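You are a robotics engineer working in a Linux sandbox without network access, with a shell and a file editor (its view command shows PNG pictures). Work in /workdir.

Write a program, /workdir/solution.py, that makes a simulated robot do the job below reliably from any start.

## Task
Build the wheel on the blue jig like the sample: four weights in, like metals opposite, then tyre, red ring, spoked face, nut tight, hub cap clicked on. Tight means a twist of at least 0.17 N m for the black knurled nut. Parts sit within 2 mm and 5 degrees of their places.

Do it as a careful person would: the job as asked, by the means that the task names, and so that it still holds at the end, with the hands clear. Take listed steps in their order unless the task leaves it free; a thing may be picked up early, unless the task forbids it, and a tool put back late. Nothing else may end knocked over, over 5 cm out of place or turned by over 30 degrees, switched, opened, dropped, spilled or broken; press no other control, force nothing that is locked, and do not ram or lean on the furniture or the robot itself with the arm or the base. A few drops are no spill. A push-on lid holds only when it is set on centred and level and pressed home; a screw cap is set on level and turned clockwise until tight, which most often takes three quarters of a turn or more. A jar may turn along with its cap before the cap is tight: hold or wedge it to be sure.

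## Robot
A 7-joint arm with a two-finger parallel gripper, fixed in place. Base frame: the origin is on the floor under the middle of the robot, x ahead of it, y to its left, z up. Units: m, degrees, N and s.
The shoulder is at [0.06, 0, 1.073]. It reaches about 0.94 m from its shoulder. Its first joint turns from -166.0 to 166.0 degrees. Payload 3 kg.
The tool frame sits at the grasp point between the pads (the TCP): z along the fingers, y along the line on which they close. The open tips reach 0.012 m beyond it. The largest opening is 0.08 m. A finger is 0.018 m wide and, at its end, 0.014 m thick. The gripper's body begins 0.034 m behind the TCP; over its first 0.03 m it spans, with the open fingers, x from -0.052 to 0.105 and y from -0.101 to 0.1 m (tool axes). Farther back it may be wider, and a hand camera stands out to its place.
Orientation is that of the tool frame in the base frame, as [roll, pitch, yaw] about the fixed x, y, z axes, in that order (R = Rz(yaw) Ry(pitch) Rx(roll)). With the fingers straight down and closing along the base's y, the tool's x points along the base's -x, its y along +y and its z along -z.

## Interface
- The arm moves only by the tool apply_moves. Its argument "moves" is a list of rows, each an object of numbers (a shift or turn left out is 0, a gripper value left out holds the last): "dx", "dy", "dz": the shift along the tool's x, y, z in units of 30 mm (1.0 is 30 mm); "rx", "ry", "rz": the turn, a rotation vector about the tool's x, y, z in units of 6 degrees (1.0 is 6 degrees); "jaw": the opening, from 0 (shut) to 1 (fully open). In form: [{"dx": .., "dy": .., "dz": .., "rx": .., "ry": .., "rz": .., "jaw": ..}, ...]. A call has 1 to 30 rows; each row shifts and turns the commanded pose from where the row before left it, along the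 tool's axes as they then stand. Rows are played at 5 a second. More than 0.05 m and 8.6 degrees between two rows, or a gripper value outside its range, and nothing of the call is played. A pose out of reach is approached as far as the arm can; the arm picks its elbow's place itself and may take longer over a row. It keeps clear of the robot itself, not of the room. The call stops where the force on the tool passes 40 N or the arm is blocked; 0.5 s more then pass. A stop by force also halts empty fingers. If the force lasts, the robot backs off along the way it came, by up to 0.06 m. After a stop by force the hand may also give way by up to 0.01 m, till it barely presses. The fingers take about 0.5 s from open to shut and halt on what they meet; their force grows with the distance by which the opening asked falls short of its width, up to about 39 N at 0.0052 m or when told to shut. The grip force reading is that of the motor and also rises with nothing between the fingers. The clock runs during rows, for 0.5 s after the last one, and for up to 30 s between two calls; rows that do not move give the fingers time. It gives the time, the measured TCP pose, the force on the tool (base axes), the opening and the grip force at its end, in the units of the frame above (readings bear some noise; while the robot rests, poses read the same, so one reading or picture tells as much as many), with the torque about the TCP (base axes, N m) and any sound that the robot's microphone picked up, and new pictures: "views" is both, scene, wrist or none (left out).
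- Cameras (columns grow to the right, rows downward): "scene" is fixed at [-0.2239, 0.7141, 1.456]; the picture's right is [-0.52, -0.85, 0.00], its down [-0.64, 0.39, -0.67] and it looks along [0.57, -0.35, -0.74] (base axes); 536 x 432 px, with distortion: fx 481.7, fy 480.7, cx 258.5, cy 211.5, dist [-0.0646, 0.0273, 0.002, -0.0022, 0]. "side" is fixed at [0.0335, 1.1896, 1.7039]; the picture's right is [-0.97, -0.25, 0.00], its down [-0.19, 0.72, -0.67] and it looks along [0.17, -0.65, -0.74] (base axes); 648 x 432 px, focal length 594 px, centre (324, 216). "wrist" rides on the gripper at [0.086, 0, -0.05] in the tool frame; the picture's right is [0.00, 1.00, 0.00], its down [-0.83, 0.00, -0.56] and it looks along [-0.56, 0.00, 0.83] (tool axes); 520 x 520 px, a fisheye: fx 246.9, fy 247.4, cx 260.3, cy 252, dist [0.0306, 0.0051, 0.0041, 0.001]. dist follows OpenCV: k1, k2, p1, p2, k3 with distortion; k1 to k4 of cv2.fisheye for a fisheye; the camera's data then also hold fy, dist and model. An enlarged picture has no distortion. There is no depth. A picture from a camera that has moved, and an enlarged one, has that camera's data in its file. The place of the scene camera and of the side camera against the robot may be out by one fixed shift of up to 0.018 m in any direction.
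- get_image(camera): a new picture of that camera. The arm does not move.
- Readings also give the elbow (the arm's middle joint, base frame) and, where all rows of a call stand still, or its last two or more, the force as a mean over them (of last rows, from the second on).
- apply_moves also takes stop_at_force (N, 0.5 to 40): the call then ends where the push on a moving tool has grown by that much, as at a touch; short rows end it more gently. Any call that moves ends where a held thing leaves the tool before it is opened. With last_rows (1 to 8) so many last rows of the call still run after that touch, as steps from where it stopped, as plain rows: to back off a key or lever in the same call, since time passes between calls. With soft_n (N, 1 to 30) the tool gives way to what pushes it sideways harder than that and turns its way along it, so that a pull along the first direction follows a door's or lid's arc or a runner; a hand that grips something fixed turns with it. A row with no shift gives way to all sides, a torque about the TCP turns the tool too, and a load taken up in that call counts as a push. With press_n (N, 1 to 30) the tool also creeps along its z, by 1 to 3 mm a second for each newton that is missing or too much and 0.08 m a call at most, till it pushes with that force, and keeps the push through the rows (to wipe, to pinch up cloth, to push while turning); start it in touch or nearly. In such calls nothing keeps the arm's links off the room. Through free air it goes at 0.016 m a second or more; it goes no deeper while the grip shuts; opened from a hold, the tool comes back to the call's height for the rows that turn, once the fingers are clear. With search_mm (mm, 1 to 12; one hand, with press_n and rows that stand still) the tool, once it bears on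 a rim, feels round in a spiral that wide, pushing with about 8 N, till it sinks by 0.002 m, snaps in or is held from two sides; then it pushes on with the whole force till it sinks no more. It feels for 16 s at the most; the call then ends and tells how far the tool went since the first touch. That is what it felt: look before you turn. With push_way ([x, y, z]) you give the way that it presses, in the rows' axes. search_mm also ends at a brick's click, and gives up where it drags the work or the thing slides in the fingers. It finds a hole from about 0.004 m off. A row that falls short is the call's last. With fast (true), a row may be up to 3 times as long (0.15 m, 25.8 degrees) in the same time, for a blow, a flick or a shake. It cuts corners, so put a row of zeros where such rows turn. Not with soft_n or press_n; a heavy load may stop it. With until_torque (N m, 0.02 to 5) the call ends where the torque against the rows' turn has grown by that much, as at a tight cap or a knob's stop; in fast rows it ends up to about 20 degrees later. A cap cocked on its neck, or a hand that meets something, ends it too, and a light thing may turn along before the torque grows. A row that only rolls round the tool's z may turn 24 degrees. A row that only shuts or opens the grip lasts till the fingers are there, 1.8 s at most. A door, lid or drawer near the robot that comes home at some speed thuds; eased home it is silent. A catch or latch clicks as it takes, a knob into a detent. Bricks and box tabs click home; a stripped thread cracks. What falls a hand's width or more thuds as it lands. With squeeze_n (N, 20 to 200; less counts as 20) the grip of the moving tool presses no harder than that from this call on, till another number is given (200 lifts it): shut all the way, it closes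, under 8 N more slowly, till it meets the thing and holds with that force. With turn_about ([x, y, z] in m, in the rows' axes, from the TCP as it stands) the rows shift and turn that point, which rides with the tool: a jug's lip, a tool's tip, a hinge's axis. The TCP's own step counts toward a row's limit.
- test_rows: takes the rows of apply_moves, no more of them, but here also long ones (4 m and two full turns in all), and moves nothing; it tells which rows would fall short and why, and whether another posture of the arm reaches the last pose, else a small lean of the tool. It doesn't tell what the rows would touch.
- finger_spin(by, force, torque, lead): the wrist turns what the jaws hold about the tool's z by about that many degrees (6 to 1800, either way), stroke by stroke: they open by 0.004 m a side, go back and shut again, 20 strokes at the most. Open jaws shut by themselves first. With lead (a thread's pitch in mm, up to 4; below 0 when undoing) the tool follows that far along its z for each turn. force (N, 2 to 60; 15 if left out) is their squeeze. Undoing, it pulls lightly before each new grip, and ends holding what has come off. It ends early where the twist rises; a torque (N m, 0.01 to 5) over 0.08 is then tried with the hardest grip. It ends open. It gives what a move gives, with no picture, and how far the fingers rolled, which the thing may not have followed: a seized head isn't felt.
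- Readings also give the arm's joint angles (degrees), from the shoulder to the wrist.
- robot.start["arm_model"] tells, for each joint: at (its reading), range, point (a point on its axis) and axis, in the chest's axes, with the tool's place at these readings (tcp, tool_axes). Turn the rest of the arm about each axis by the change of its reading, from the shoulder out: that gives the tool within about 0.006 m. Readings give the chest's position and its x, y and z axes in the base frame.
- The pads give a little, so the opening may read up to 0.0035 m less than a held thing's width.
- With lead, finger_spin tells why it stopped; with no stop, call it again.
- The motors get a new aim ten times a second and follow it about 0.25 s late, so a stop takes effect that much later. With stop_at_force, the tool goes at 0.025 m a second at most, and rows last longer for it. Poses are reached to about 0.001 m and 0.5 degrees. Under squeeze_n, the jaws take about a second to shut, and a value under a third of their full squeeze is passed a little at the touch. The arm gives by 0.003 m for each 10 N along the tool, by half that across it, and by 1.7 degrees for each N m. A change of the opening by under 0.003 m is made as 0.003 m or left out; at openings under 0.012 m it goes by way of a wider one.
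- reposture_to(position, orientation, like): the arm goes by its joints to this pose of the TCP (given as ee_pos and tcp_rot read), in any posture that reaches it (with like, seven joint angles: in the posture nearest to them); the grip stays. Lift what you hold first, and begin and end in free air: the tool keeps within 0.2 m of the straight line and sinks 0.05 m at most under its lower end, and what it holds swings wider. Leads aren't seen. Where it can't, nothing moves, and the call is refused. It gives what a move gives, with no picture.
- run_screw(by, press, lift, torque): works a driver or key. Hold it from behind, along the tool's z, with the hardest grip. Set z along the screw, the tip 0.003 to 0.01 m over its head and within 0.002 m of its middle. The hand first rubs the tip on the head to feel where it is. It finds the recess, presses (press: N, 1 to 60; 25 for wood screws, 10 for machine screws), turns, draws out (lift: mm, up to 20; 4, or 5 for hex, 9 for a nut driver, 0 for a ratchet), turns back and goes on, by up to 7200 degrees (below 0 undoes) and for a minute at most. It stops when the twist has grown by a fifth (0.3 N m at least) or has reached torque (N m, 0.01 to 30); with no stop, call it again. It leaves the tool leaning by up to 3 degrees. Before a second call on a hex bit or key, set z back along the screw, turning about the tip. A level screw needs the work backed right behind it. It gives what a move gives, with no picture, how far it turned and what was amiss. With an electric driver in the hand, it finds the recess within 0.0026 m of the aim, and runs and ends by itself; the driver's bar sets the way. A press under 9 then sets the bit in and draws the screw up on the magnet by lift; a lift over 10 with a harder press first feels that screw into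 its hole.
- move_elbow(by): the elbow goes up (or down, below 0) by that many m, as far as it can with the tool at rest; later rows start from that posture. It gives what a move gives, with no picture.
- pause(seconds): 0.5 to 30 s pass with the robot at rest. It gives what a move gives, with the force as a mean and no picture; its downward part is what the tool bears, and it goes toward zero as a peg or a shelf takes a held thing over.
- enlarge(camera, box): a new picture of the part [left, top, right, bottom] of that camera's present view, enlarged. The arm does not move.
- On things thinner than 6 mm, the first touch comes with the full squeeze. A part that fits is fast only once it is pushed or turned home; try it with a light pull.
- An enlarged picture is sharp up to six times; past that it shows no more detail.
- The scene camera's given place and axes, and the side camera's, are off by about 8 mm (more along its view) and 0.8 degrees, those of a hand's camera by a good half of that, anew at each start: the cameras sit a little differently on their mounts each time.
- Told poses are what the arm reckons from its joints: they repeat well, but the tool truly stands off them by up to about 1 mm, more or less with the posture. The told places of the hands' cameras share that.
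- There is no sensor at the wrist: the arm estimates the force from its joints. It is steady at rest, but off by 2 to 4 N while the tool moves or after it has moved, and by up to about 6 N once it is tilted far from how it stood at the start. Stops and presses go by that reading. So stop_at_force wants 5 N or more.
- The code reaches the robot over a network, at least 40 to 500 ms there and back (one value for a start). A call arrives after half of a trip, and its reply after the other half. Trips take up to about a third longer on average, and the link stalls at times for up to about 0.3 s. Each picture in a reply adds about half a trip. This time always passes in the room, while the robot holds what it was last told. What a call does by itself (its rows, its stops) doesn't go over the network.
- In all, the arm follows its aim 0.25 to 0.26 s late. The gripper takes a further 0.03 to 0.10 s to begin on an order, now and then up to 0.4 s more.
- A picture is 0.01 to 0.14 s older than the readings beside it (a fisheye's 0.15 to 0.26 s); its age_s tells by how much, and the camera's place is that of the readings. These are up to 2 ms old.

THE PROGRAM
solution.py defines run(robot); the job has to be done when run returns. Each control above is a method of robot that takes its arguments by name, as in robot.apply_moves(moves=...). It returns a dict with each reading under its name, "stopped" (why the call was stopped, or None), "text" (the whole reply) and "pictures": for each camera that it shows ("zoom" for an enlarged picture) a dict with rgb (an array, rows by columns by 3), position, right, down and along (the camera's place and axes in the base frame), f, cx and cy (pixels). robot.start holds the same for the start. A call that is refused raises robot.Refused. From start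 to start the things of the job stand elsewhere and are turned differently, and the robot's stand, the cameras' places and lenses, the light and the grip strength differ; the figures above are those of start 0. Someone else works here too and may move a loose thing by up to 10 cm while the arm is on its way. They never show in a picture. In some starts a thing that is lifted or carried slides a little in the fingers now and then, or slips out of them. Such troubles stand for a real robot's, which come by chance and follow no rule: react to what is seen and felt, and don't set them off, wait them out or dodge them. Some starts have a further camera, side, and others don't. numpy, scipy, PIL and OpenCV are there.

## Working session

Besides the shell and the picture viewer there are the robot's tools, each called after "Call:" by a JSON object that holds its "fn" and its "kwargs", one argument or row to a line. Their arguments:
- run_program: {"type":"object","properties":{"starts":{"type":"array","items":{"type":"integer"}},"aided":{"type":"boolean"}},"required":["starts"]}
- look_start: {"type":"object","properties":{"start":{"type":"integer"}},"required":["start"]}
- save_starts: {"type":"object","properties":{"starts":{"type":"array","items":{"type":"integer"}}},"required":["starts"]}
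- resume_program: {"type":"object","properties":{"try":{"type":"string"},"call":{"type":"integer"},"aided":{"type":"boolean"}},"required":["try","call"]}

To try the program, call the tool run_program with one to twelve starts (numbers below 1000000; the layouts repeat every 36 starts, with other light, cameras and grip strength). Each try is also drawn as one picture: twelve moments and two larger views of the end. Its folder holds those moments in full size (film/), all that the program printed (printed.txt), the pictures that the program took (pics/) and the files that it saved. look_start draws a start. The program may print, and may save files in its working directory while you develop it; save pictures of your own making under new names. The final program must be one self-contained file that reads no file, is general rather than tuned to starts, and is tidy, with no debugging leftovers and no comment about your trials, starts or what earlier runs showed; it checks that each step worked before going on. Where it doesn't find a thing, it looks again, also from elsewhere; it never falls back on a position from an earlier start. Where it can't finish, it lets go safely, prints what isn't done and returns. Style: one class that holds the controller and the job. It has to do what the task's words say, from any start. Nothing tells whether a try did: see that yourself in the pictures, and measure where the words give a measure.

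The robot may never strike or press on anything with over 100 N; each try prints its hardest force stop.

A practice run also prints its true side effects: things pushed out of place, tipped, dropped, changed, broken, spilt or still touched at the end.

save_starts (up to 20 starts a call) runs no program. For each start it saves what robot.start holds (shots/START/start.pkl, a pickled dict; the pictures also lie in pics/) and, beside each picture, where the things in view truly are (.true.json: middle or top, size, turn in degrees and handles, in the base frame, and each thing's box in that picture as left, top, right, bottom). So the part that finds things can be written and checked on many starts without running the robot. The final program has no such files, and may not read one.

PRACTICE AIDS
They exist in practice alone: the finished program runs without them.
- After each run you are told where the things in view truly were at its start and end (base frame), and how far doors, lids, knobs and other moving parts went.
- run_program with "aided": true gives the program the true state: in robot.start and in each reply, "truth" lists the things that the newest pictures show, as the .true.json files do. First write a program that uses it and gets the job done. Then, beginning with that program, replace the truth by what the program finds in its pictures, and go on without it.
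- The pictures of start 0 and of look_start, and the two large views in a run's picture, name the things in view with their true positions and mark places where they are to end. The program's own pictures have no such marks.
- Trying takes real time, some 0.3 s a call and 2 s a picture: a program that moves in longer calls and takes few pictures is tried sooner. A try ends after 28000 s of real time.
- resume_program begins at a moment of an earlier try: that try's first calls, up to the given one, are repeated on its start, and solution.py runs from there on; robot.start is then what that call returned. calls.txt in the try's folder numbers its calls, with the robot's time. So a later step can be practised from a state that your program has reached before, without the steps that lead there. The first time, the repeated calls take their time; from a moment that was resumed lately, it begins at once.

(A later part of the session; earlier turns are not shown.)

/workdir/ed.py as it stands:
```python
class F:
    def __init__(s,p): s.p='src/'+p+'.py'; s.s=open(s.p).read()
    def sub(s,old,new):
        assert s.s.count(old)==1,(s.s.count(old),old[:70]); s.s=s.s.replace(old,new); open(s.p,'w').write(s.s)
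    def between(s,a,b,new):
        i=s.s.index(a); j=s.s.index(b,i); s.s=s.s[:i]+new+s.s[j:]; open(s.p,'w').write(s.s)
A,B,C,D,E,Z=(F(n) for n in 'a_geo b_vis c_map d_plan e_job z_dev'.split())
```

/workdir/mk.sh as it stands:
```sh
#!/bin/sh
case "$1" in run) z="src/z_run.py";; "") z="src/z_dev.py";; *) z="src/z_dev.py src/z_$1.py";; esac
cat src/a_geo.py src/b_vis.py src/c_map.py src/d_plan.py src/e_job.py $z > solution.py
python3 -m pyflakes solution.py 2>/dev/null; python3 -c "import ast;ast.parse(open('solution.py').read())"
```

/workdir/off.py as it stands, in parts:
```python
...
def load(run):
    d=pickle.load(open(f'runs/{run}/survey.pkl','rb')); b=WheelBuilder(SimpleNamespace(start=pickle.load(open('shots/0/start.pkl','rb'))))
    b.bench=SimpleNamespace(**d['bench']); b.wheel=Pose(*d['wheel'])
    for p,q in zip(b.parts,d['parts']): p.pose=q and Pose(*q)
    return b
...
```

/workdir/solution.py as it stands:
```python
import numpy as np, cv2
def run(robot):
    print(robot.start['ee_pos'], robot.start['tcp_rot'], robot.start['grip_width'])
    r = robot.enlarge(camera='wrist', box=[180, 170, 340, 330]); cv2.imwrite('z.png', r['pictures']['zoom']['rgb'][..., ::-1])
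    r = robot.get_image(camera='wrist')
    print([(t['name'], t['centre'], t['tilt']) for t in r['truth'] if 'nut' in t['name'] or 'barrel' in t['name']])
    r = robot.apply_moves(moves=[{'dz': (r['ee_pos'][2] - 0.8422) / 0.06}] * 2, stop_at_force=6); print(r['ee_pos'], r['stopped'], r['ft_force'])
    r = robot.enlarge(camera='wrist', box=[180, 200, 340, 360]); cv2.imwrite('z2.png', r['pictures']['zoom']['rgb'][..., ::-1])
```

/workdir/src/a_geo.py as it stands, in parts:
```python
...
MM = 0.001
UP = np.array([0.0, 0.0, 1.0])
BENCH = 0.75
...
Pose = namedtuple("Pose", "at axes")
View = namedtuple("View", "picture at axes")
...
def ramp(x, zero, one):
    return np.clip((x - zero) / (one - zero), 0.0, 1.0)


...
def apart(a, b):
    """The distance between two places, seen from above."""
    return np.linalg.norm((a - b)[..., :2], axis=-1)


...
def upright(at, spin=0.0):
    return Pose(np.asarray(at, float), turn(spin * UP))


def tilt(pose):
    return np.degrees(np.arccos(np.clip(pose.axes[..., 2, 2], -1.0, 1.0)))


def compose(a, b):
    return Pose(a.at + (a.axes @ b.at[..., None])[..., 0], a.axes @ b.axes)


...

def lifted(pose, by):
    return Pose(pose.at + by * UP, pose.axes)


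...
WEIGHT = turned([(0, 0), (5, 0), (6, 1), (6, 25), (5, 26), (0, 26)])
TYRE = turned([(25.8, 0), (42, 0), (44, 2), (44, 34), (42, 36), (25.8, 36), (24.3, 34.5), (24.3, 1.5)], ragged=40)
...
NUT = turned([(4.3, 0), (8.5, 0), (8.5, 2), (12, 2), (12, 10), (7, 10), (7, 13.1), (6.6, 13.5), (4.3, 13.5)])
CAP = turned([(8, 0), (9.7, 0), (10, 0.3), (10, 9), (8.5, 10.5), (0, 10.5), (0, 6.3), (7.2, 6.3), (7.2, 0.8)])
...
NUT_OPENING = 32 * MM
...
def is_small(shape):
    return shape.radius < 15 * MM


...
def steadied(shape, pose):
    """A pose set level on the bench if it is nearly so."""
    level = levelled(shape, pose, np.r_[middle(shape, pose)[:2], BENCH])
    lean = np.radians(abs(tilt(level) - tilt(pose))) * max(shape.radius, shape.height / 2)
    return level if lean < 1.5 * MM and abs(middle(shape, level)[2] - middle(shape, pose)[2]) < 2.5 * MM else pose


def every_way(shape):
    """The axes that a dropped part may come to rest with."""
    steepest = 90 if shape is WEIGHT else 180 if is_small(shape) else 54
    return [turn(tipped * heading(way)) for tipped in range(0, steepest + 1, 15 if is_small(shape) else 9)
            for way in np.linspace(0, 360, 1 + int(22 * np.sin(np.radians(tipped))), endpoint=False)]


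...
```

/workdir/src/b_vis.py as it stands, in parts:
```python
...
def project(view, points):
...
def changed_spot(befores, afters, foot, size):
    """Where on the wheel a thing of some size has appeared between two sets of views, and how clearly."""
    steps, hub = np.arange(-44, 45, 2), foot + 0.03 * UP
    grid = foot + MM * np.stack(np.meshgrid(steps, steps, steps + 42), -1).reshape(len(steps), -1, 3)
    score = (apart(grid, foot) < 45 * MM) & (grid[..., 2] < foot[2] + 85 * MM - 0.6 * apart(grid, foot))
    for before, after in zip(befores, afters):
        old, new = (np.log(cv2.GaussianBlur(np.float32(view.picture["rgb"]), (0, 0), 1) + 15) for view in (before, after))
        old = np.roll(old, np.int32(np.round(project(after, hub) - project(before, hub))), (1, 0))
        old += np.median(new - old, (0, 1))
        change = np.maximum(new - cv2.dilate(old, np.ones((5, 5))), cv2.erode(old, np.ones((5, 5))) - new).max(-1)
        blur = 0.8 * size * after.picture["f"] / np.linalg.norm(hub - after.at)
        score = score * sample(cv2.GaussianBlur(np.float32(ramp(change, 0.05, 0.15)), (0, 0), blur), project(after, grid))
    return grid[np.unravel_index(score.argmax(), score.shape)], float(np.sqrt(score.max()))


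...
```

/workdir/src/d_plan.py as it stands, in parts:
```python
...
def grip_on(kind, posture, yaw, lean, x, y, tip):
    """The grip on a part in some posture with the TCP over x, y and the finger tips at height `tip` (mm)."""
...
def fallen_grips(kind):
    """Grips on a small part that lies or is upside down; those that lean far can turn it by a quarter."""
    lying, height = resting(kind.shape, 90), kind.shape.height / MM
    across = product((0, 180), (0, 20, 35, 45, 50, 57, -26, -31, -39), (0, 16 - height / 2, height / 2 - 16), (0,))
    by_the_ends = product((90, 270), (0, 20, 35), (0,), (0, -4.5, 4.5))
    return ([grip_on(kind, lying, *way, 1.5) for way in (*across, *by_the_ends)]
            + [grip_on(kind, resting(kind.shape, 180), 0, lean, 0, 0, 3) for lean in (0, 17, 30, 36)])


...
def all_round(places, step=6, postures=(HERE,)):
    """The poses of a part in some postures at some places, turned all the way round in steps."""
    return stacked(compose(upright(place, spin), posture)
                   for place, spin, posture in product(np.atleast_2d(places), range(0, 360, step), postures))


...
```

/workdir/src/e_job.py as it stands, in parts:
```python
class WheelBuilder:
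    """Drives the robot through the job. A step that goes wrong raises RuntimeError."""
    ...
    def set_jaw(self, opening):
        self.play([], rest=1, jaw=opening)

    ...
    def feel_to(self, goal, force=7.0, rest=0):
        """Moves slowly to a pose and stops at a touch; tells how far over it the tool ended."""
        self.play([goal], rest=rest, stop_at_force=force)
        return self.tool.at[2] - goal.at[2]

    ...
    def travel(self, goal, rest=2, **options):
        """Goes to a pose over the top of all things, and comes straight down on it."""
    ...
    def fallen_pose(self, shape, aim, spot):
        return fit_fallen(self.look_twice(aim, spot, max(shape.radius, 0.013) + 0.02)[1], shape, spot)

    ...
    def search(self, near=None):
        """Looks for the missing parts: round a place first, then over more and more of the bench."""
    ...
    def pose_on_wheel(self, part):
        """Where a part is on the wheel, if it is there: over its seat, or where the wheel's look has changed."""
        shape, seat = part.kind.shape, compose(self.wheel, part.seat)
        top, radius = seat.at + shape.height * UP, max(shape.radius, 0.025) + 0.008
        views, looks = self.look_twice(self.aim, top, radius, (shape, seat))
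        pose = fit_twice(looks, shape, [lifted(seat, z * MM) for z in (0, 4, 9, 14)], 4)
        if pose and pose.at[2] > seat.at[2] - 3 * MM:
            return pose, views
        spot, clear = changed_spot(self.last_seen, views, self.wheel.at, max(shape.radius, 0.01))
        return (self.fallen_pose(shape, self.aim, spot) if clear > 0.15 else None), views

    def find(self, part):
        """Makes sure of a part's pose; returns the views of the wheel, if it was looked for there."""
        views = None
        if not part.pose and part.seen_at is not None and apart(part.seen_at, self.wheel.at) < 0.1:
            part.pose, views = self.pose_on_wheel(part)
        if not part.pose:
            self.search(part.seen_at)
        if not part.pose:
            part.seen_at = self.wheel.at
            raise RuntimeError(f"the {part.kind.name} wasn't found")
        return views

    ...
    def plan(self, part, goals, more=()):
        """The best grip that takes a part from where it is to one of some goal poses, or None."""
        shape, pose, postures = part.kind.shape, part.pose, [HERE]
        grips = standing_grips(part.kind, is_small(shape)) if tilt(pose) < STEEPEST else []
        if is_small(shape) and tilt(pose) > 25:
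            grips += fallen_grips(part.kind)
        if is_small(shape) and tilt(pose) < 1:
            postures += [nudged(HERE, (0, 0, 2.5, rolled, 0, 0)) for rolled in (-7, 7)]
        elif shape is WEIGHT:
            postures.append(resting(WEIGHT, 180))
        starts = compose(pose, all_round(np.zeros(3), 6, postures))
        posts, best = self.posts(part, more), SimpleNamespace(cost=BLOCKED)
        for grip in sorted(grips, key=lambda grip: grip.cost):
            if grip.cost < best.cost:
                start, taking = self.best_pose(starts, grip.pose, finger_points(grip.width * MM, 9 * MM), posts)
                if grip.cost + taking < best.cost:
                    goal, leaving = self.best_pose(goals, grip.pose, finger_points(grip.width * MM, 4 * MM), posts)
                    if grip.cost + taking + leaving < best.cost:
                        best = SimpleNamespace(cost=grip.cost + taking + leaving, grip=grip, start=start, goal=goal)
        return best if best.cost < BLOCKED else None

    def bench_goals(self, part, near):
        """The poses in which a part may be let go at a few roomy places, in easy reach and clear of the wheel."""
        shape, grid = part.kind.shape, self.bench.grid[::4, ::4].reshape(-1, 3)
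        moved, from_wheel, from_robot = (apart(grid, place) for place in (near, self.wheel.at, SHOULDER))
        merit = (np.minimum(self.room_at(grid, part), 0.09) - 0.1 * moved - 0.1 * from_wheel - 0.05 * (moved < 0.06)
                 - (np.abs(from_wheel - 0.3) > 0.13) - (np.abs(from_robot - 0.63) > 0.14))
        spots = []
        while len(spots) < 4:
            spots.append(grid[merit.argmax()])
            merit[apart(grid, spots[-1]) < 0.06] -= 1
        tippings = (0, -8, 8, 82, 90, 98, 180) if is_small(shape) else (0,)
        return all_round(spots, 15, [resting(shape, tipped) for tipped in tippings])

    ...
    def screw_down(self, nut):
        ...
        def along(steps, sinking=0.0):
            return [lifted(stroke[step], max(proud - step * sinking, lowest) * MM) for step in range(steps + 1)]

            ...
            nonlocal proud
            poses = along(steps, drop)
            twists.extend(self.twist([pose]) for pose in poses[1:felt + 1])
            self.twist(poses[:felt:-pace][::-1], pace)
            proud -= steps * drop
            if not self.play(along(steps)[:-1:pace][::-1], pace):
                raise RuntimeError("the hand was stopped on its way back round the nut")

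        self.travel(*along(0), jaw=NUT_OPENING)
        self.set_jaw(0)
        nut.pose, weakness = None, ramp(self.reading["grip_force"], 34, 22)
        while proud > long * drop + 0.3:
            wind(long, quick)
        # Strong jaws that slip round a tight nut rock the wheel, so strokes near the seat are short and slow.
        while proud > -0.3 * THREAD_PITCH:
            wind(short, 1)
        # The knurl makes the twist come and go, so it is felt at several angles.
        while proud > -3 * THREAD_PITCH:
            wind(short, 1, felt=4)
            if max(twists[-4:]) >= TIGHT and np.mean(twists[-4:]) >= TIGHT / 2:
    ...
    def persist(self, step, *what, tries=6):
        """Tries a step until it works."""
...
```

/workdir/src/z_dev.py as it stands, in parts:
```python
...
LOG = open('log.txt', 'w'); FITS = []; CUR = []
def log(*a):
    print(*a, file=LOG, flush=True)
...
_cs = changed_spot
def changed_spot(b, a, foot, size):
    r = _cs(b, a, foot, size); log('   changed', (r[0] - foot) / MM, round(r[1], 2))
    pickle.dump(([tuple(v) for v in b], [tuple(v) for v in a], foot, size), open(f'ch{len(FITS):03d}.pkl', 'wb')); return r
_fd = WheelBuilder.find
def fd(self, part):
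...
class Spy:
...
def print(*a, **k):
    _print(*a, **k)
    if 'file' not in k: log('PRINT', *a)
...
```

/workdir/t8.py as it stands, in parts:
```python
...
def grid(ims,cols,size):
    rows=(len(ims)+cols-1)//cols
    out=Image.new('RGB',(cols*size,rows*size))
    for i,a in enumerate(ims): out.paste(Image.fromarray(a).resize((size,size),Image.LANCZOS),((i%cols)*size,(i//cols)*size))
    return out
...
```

Call:
{"fn": "resume_program", "kwargs": {
  "try": "064_start193",
  "call": 246,
  "aided": true
}}

```text
start 193: the program crashed; ended at 306 s after 2 calls; force stops 0; side effects: none; picture: runs/065_start193/film.png
truly, at the start (base frame, m): brass wheel weight middle [0.107, 0.749, 0.763], turned 153.0 degrees; brass wheel weight middle [0.015, 0.625, 0.763], turned 6.0 degrees; steel wheel weight middle [0.056, 0.649, 0.763], turned 100.0 degrees; steel wheel weight middle [-0.004, 0.662, 0.763], turned -63.0 degrees; knobbly crawler tyre middle [0.163, 0.626, 0.768], turned 59.0 degrees; red bead ring middle [0.03, 0.789, 0.754], turned 179.0 degrees; spoked wheel face middle [0.149, 0.785, 0.754], turned -40.0 degrees; black knurled nut middle [0.106, 0.543, 0.757], turned -135.0 degrees; yellow hub cap middle [0.396, 0.563, 0.755], turned -32.0 degrees; sample sign middle [0.378, 0.435, 0.763], turned -45.0 degrees; finished sample wheel middle [0.445, 0.502, 0.788], turned -45.0 degrees; grey rim barrel middle [0.293, 0.583, 0.799], turned -45.0 degrees; parts scale tare button middle [0.523, 0.586, 0.769], slid to -0.0 (shut 0.0, open 0.002)
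truly, at the end (base frame, m): brass wheel weight middle [0.305, 0.573, 0.794], turned 81.0 degrees; brass wheel weight middle [0.282, 0.595, 0.794], turned -63.0 degrees; steel wheel weight middle [0.305, 0.595, 0.794], turned 115.0 degrees; steel wheel weight middle [0.282, 0.573, 0.794], turned -52.0 degrees; knobbly crawler tyre middle [0.294, 0.584, 0.794], turned 41.0 degrees; red bead ring middle [0.294, 0.584, 0.812], turned 159.0 degrees; spoked wheel face middle [0.294, 0.583, 0.816], turned -113.0 degrees; black knurled nut middle [0.293, 0.584, 0.835], turned -149.0 degrees; yellow hub cap middle [0.396, 0.563, 0.755], turned -32.0 degrees; grey rim barrel middle [0.293, 0.584, 0.799], turned -45.0 degrees; wooden weight block middle [0.223, 0.708, 0.756], turned -45.0 degrees; finished sample wheel middle [0.445, 0.502, 0.788], turned -45.0 degrees; sample sign middle [0.378, 0.435, 0.763], turned -45.0 degrees; steel parts dish middle [0.329, 0.781, 0.771], turned -45.0 degrees; parts scale tare button middle [0.523, 0.586, 0.769], slid to -0.0 (shut 0.0, open 0.002); parts scale middle [0.544, 0.686, 0.759], turned -45.0 degrees
truly, parts that move: parts scale tare button slides from 0 (shut) to 2 (open) mm: -0 at the start, -0 to -0 on the way, -0 at the end; bath start key slides from 0 (shut) to 2 (open) mm: -0 at the start, -0 to -0 on the way, -0 at the end; bath timer dial turns from -60 (shut) to 60 (open) degrees: -0 at the start, -0 to -0 on the way, -0 at the end
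[0.2952, 0.5844, 0.8637] [-179.9, -0.1, 80.4] 0.0275
[('black knurled nut', [0.293, 0.584, 0.835], 0), ('grey rim barrel', [0.293, 0.584, 0.799], 0)]
Traceback (most recent call last):
  File "solution.py", line 7, in run
    r = robot.apply_moves(moves=[{'dz': (r['ee_pos'][2] - 0.8422) / 0.06}] * 2, stop_at_force=6); print(r['ee_pos'], r['stopped'], r['ft_force'])
                                         ~^^^^^^^^^^
KeyError: 'ee_pos'
```

```bash
cd /workdir && cat > t.py <<'EOF'
from ed import *
E.sub('''        self.travel(*along(0), jaw=NUT_OPENING)
        self.set_jaw(0)
        nut.pose, weakness = None, ramp(self.reading["grip_force"], 34, 22)
''','''        self.travel(lifted(*along(0), 18 * MM), jaw=NUT_OPENING)
        nut.pose = None
        if self.feel_to(*along(0), force=10) > 2 * MM:
            raise RuntimeError("the fingers didn't get round the nut")
        self.set_jaw(0)
        weakness = ramp(self.reading["grip_force"], 34, 22)
''')
B.between('def changed_spot(', '    for before, after in zip(befores, afters):', '''def changed_spot(befores, afters, places, size):
    """At which of some places a thing of some size has appeared between two sets of views, and how clearly."""
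    hub, score = places.mean(0), 1.0
''')
B.sub('''project(after, grid))
    return grid[np.unravel_index(score.argmax(), score.shape)], float(np.sqrt(score.max()))''','''project(after, places)[None])
    return places[score.argmax()], float(np.sqrt(score.max()))''')
A.sub('''def lifted(pose, by):''','''def disc(centre, radius, step):
    """Evenly spread places on a level disc."""
    steps = np.arange(-radius, radius, step)
    places = centre + np.array(list(product(steps, steps, [0])))
    return places[apart(places, centre) < radius]


def lifted(pose, by):''')
E.sub('''        spot, clear = changed_spot(self.last_seen, views, self.wheel.at, max(shape.radius, 0.01))
        return (self.fallen_pose(shape, self.aim, spot) if clear > 0.15 else None), views
''','''        dome = [disc(self.wheel.at + z * MM * UP, min(45, (85 - z) / 0.6) * MM, 2.5 * MM) for z in range(0, 84, 3)]
        spot, clear = changed_spot(self.last_seen, views, np.concatenate(dome), max(shape.radius, 0.01))
        return (self.fallen_pose(shape, self.aim, spot) if clear > 0.15 else None), views

    def pose_beside_wheel(self, part, views):
        """Where a part leans or stands on edge near the wheel, if the bench's look has changed there."""
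        shape, size = part.kind.shape, max(part.kind.shape.radius, 0.01)
        places = disc(np.r_[self.wheel.at[:2], BENCH + 0.7 * size], 0.15, 3 * MM)
        for _ in range(3):
            spot, clear = changed_spot(self.last_seen, views, places, size)
            pose = self.fallen_pose(shape, spot, spot) if clear > 0.15 else None
            if pose:
                return steadied(shape, pose)
            places = places[apart(places, spot) > 2 * size]
        return None
''')
E.sub('''            self.search(part.seen_at)
        if not part.pose:
''','''            self.search(part.seen_at)
        if not part.pose and views:
            part.pose = self.pose_beside_wheel(part, views)
        if not part.pose:
''')
A.sub('''steepest = 90 if shape is WEIGHT else 180 if is_small(shape) else 54''','''steepest = 180 if shape is NUT or shape is CAP else 54 if shape is TYRE else 90''')
D.sub('''"""Grips on a small part that lies or is upside down;''','''"""Grips on a part that lies on its side or upside down;''')
D.sub('''    return ([grip_on(kind, lying, *way, 1.5) for way in (*across, *by_the_ends)]''','''    tip = 1.5 if is_small(kind.shape) else kind.shape.radius / MM - 8
    return ([grip_on(kind, lying, *way, tip) for way in (*across, *by_the_ends)]''')
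E.sub('''        if is_small(shape) and tilt(pose) > 25:''','''        if shape is not TYRE and tilt(pose) > 25:''')
E.sub('''if is_small(shape) else (0,)
        return all_round(spots''','''if is_small(shape) else (0,) if shape is TYRE else (0, -40, 40)
        return all_round(spots''')
Z.between('def changed_spot(b, a, foot, size):','_fd = WheelBuilder.find','''def changed_spot(b, a, places, size):
    r = _cs(b, a, places, size); foot = CUR[0].wheel.at; log('   changed', (r[0] - foot) / MM, round(r[1], 2))
    pickle.dump(([tuple(v) for v in b], [tuple(v) for v in a], foot, size), open(f'ch{len(FITS):03d}.pkl', 'wb')); return r
''')
EOF
python3 t.py; tail -1 runs/064_start192/log.txt; cat > src/z_res.py <<'EOF'

def run(robot):
    R = '/workdir/runs/064_start192/'
    spy = Spy(robot); spy.start = dict(robot.start, pictures=robot.get_image(camera='wrist')['pictures'])
    b = WheelBuilder(spy); CUR.append(b)
    d = pickle.load(open(R + 'survey.pkl', 'rb')); b.bench = SimpleNamespace(**d['bench']); b.wheel = Pose(*d['wheel'])
    b.mount = np.array([float(x) for x in open(R + 'log.txt').read().split('mount [')[1].split(']')[0].split()])
    for p, q in zip(b.parts, d['parts']): p.pose = q and Pose(*q); p.seen_at = p.pose.at
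    for p in b.parts[:6]: p.done = True; p.pose = compose(b.wheel, p.seat); b.stack.append((p.kind.shape, p.seat))
    b.sample = [(p.kind.shape, compose(upright(np.r_[0.56, 0.62, BENCH]), p.seat)) for p in b.parts]
    b.last_seen = [View(*v) for v in pickle.load(open(R + 'ch078.pkl', 'rb'))[0]]; b.aim = b.wheel.at + 55 * MM * UP
    face = b.parts[6]; face.pose, face.seen_at, face.handled = None, b.wheel.at, True
    b.search = lambda near=None: (None if not hasattr(b, 'once') and not setattr(b, 'once', 1) else WheelBuilder.search(b, near))
    try: b.persist(b.fit_part, face, tries=3)
    except Exception: traceback.print_exc(file=LOG); print(traceback.format_exc()[-400:])
EOF
sh mk.sh res
```

```text
mount [ 2.1 -3.  -6.  -0.2 -0.2  0.1] wheel [395.3 569.2 765.9] cpu 529.606220515
```

Call:
{"fn": "resume_program", "kwargs": {
  "try": "064_start192",
  "call": 205,
  "aided": true
}}

```text
start 192: the program ran to its end; ended at 376 s after 43 calls; force stops 0; side effects: none; picture: runs/066_start192/film.png
truly, at the start (base frame, m): brass wheel weight middle [0.262, 0.41, 0.763], turned 54.0 degrees; brass wheel weight middle [0.135, 0.408, 0.763], turned -114.0 degrees; steel wheel weight middle [0.274, 0.608, 0.767], turned 0.0 degrees; steel wheel weight middle [0.208, 0.639, 0.763], turned -12.0 degrees; knobbly crawler tyre middle [0.285, 0.509, 0.768], turned 16.0 degrees; red bead ring middle [0.12, 0.599, 0.754], turned -59.0 degrees; spoked wheel face middle [0.068, 0.468, 0.754], turned 18.0 degrees; black knurled nut middle [0.492, 0.465, 0.757], turned -114.0 degrees; yellow hub cap middle [0.483, 0.595, 0.755], turned 5.0 degrees; fresh cell middle [0.041, 0.7, 0.759], turned 0.0 degrees; fresh cell middle [0.06, 0.7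, 0.759], turned 0.0 degrees; fresh cell middle [0.079, 0.7, 0.759], turned 0.0 degrees; cell tray middle [0.07, 0.7, 0.759], turned 0.0 degrees; fresh cell middle [0.098, 0.7, 0.759], turned 0.0 degrees; wooden weight block middle [0.257, 0.608, 0.756], turned 0.0 degrees; transmitter middle [-0.27, 0.755, 0.846], turned -31.0 degrees
truly, at the end (base frame, m): brass wheel weight middle [0.411, 0.57, 0.794], turned 53.0 degrees; brass wheel weight middle [0.379, 0.57, 0.794], turned -131.0 degrees; steel wheel weight middle [0.395, 0.586, 0.794], turned -130.0 degrees; steel wheel weight middle [0.395, 0.554, 0.794], turned 163.0 degrees; knobbly crawler tyre middle [0.395, 0.57, 0.794], turned 11.0 degrees; red bead ring middle [0.396, 0.57, 0.812], turned -77.0 degrees; spoked wheel face middle [0.396, 0.57, 0.816], turned 169.0 degrees; black knurled nut middle [0.492, 0.465, 0.757], turned -114.0 degrees; yellow hub cap middle [0.483, 0.595, 0.755], turned 5.0 degrees; grey rim barrel middle [0.395, 0.57, 0.799], turned 0.0 degrees; wooden weight block middle [0.257, 0.607, 0.756], turned 0.0 degrees; sample sign middle [0.56, 0.525, 0.763], turned 0.0 degrees; finished sample wheel middle [0.56, 0.62, 0.788], turned 0.0 degrees; steel parts dish middle [0.28, 0.735, 0.771], turned 0.0 degrees; parts scale tare button middle [0.555, 0.734, 0.769], slid to -0.0 (shut 0.0, open 0.002); parts scale middle [0.5, 0.82, 0.759], turned 0.0 degrees
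truly, parts that move: top amber parts case right latch turns from 0 (shut) to 90 (open) degrees: -0 at the start, -0 to -0 on the way, -0 at the end; middle amber parts case right latch turns from 0 (shut) to 90 (open) degrees: -0 at the start, -0 to -0 on the way, -0 at the end; parts scale tare button slides from 0 (shut) to 2 (open) mm: -0 at the start, -0 to -0 on the way, -0 at the end
```

```bash
cd /workdir && d=$(ls -d runs/*_start192 | tail -1); echo $d; cut -c1-170 $d/log.txt | head -50
```

```text
runs/066_start192
273s c1 > fit_part face
      fit 0 q=0.56 n=317 d [ 0.4 -0.1 -0.1] [ 0. -0.  0.]
      fit 1 q=0.57 n=286 d [ 0.  -0.7  0.1] [0. 0. 5.]
      fit 2 q=0.16 n=420 d [ 2.  -3.5  3.2] [ 2.5 -2.4 -0. ]
   changed [-42.5 -10.   57. ] 0.22
      fit 3 q=0.30 n=309 d [-0.4 -6.3 10.2] [-67.4   0.2  -0.1]
      fit 4 q=0.35 n=315 d [-0.9 -1.5 -0. ] [-0.  0. -0.]
      fit 5 q=0.50 n=314 d [-0.2  0.1  0. ] [ 0. -0.  0.]
      fit 6 q=0.06 n=432 d [ 0.2 -4.9 -4.1] [-0.4 -0.3  0. ]
   changed [-84.   -3.    1.5] 0.31
      fit 7 q=0.55 n=449 d [ 8.5  1.3 11.7] [ 16.2 -88.6  -2.2]
      fit 8 q=0.54 n=449 d [ 0.2 -0.  -0.1] [-0.   0.1 -0. ]
      fit 9 q=0.54 n=449 d [-0.  0.  0.] [-0. -0. -0.]
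      fit 10 q=0.61 n=189 d [-0.5  0.3 -0.1] [ 0.  -0.1 -0. ]
FOUND face [-75.5  -1.6 -36.7] t90.0 f10 TRUE [-79.   -1.7   9. ] t90 err [-1.  -0.6  0. ]
306s c13 > move_away face
   plan face  -> cost 44 w 50 held 3.0 lean -39>51 roll 6 sw 122>296 tilt 90>0
336s c16 > put_down 
      fit 11 q=0.80 n=435 d [-1.1  0.5 -0.9] [-0.4 -1.7 -0. ]
      c21 {} at [162.9 511.2 766.6] F [-0.7, 0.1, 1.8] T [-0.03, 0.23, -0.1] w 0.0481 39.8 stopped in row 1: the force on the tool changed by as much as was asked; the co
   move_away  -> True
   plan face  -> cost 5 w 50 held 5.5 lean 0>0 roll 0 sw 300>300 tilt 0>0
      fit 12 q=0.81 n=453 d [ 0.8 -0.1 -0.1] [ 0.1 -0.  -0. ]
   sight face  8 -> [170.4 512.6 750. ] t0 0.8061
      fit 13 q=0.79 n=401 d [ 0.5  1.1 -0.6] [-0.1 -0.2 -0. ]
      fit 14 q=0.58 n=763 d [ 0.2 -0.6  0. ] [-0.   0.   0.1]
      fit 15 q=0.80 n=371 d [-0.3 -0.2 -0.1] [ 0.   0.1 -0. ]
      fit 16 q=0.51 n=328 d [ 0.3  0.5 -0.2] [ 0. -0.  0.]
      fit 17 q=0.52 n=288 d [-0.1  0.6  0.1] [ 0. -0. -0.]
      fit 18 q=0.81 n=399 d [0.1 0.3 0.4] [ 0.1 -0.1  0. ]
      fit 19 q=0.84 n=413 d [ 0.4  0.2 -0.5] [0.1 0.  0. ]
FOUND face [0.4 0.4 0.7] t0.1 f19 TRUE [ 0.8  0.9 50. ] t0 err [-0.4 -0.5  0.9]
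```

```bash
cd /workdir && ls && cat mk.sh && wc -l src/* && ls -t tries 2>/dev/null | head
```

```text
dv.py
e1.py
e10.py
e11.py
e2.py
e3.py
e4.py
e5.py
e6.py
e7.py
e8.py
e9.py
ed.py
lg.sh
lib.py
log.txt
m.png
mk.sh
mont.py
off.py
pics
runs
shots
sm.sh
solution.py
src
start0
t.py
t1.py
t10.py
t11.py
t12.py
t13.py
t14.py
t15.py
t16.py
t2.py
t20.py
t21.py
t22.py
t23.py
t24.py
t25.py
t26.py
t27.py
t28.py
t29.py
t3.py
t30.py
t32.py
t33.py
t34.py
t35.py
t36.py
t37.py
t38.py
t39.py
t4.py
t40.py
t41.py
t42.py
t43.py
t44.py
t45.py
t46.py
t47.py
t48.py
t49.py
t5.py
t50.py
t51.py
t52.py
t53.py
t6.py
t7.py
t8.py
t9.py
tmp
x_nut.py
#!/bin/sh
case "$1" in run) z="src/z_run.py";; "") z="src/z_dev.py";; *) z="src/z_dev.py src/z_$1.py";; esac
cat src/a_geo.py src/b_vis.py src/c_map.py src/d_plan.py src/e_job.py $z > solution.py
python3 -m pyflakes solution.py 2>/dev/null; python3 -c "import ast;ast.parse(open('solution.py').read())"
   251 src/a_geo.py
   242 src/b_vis.py
   167 src/c_map.py
    91 src/d1.py
    10 src/d2.py
   130 src/d_plan.py
    51 src/dev.py
   794 src/e_job.py
   111 src/geo.py
    18 src/x_exp.py
    29 src/z_curve.py
   122 src/z_dev.py
    29 src/z_drop.py
    89 src/z_exp.py
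    27 src/z_flip.py
    16 src/z_nut.py
    16 src/z_pole.py
    14 src/z_reach.py
    15 src/z_res.py
     4 src/z_run.py
    48 src/z_slip.py
    11 src/z_verb.py
    15 src/z_vs.py
  2300 total
```

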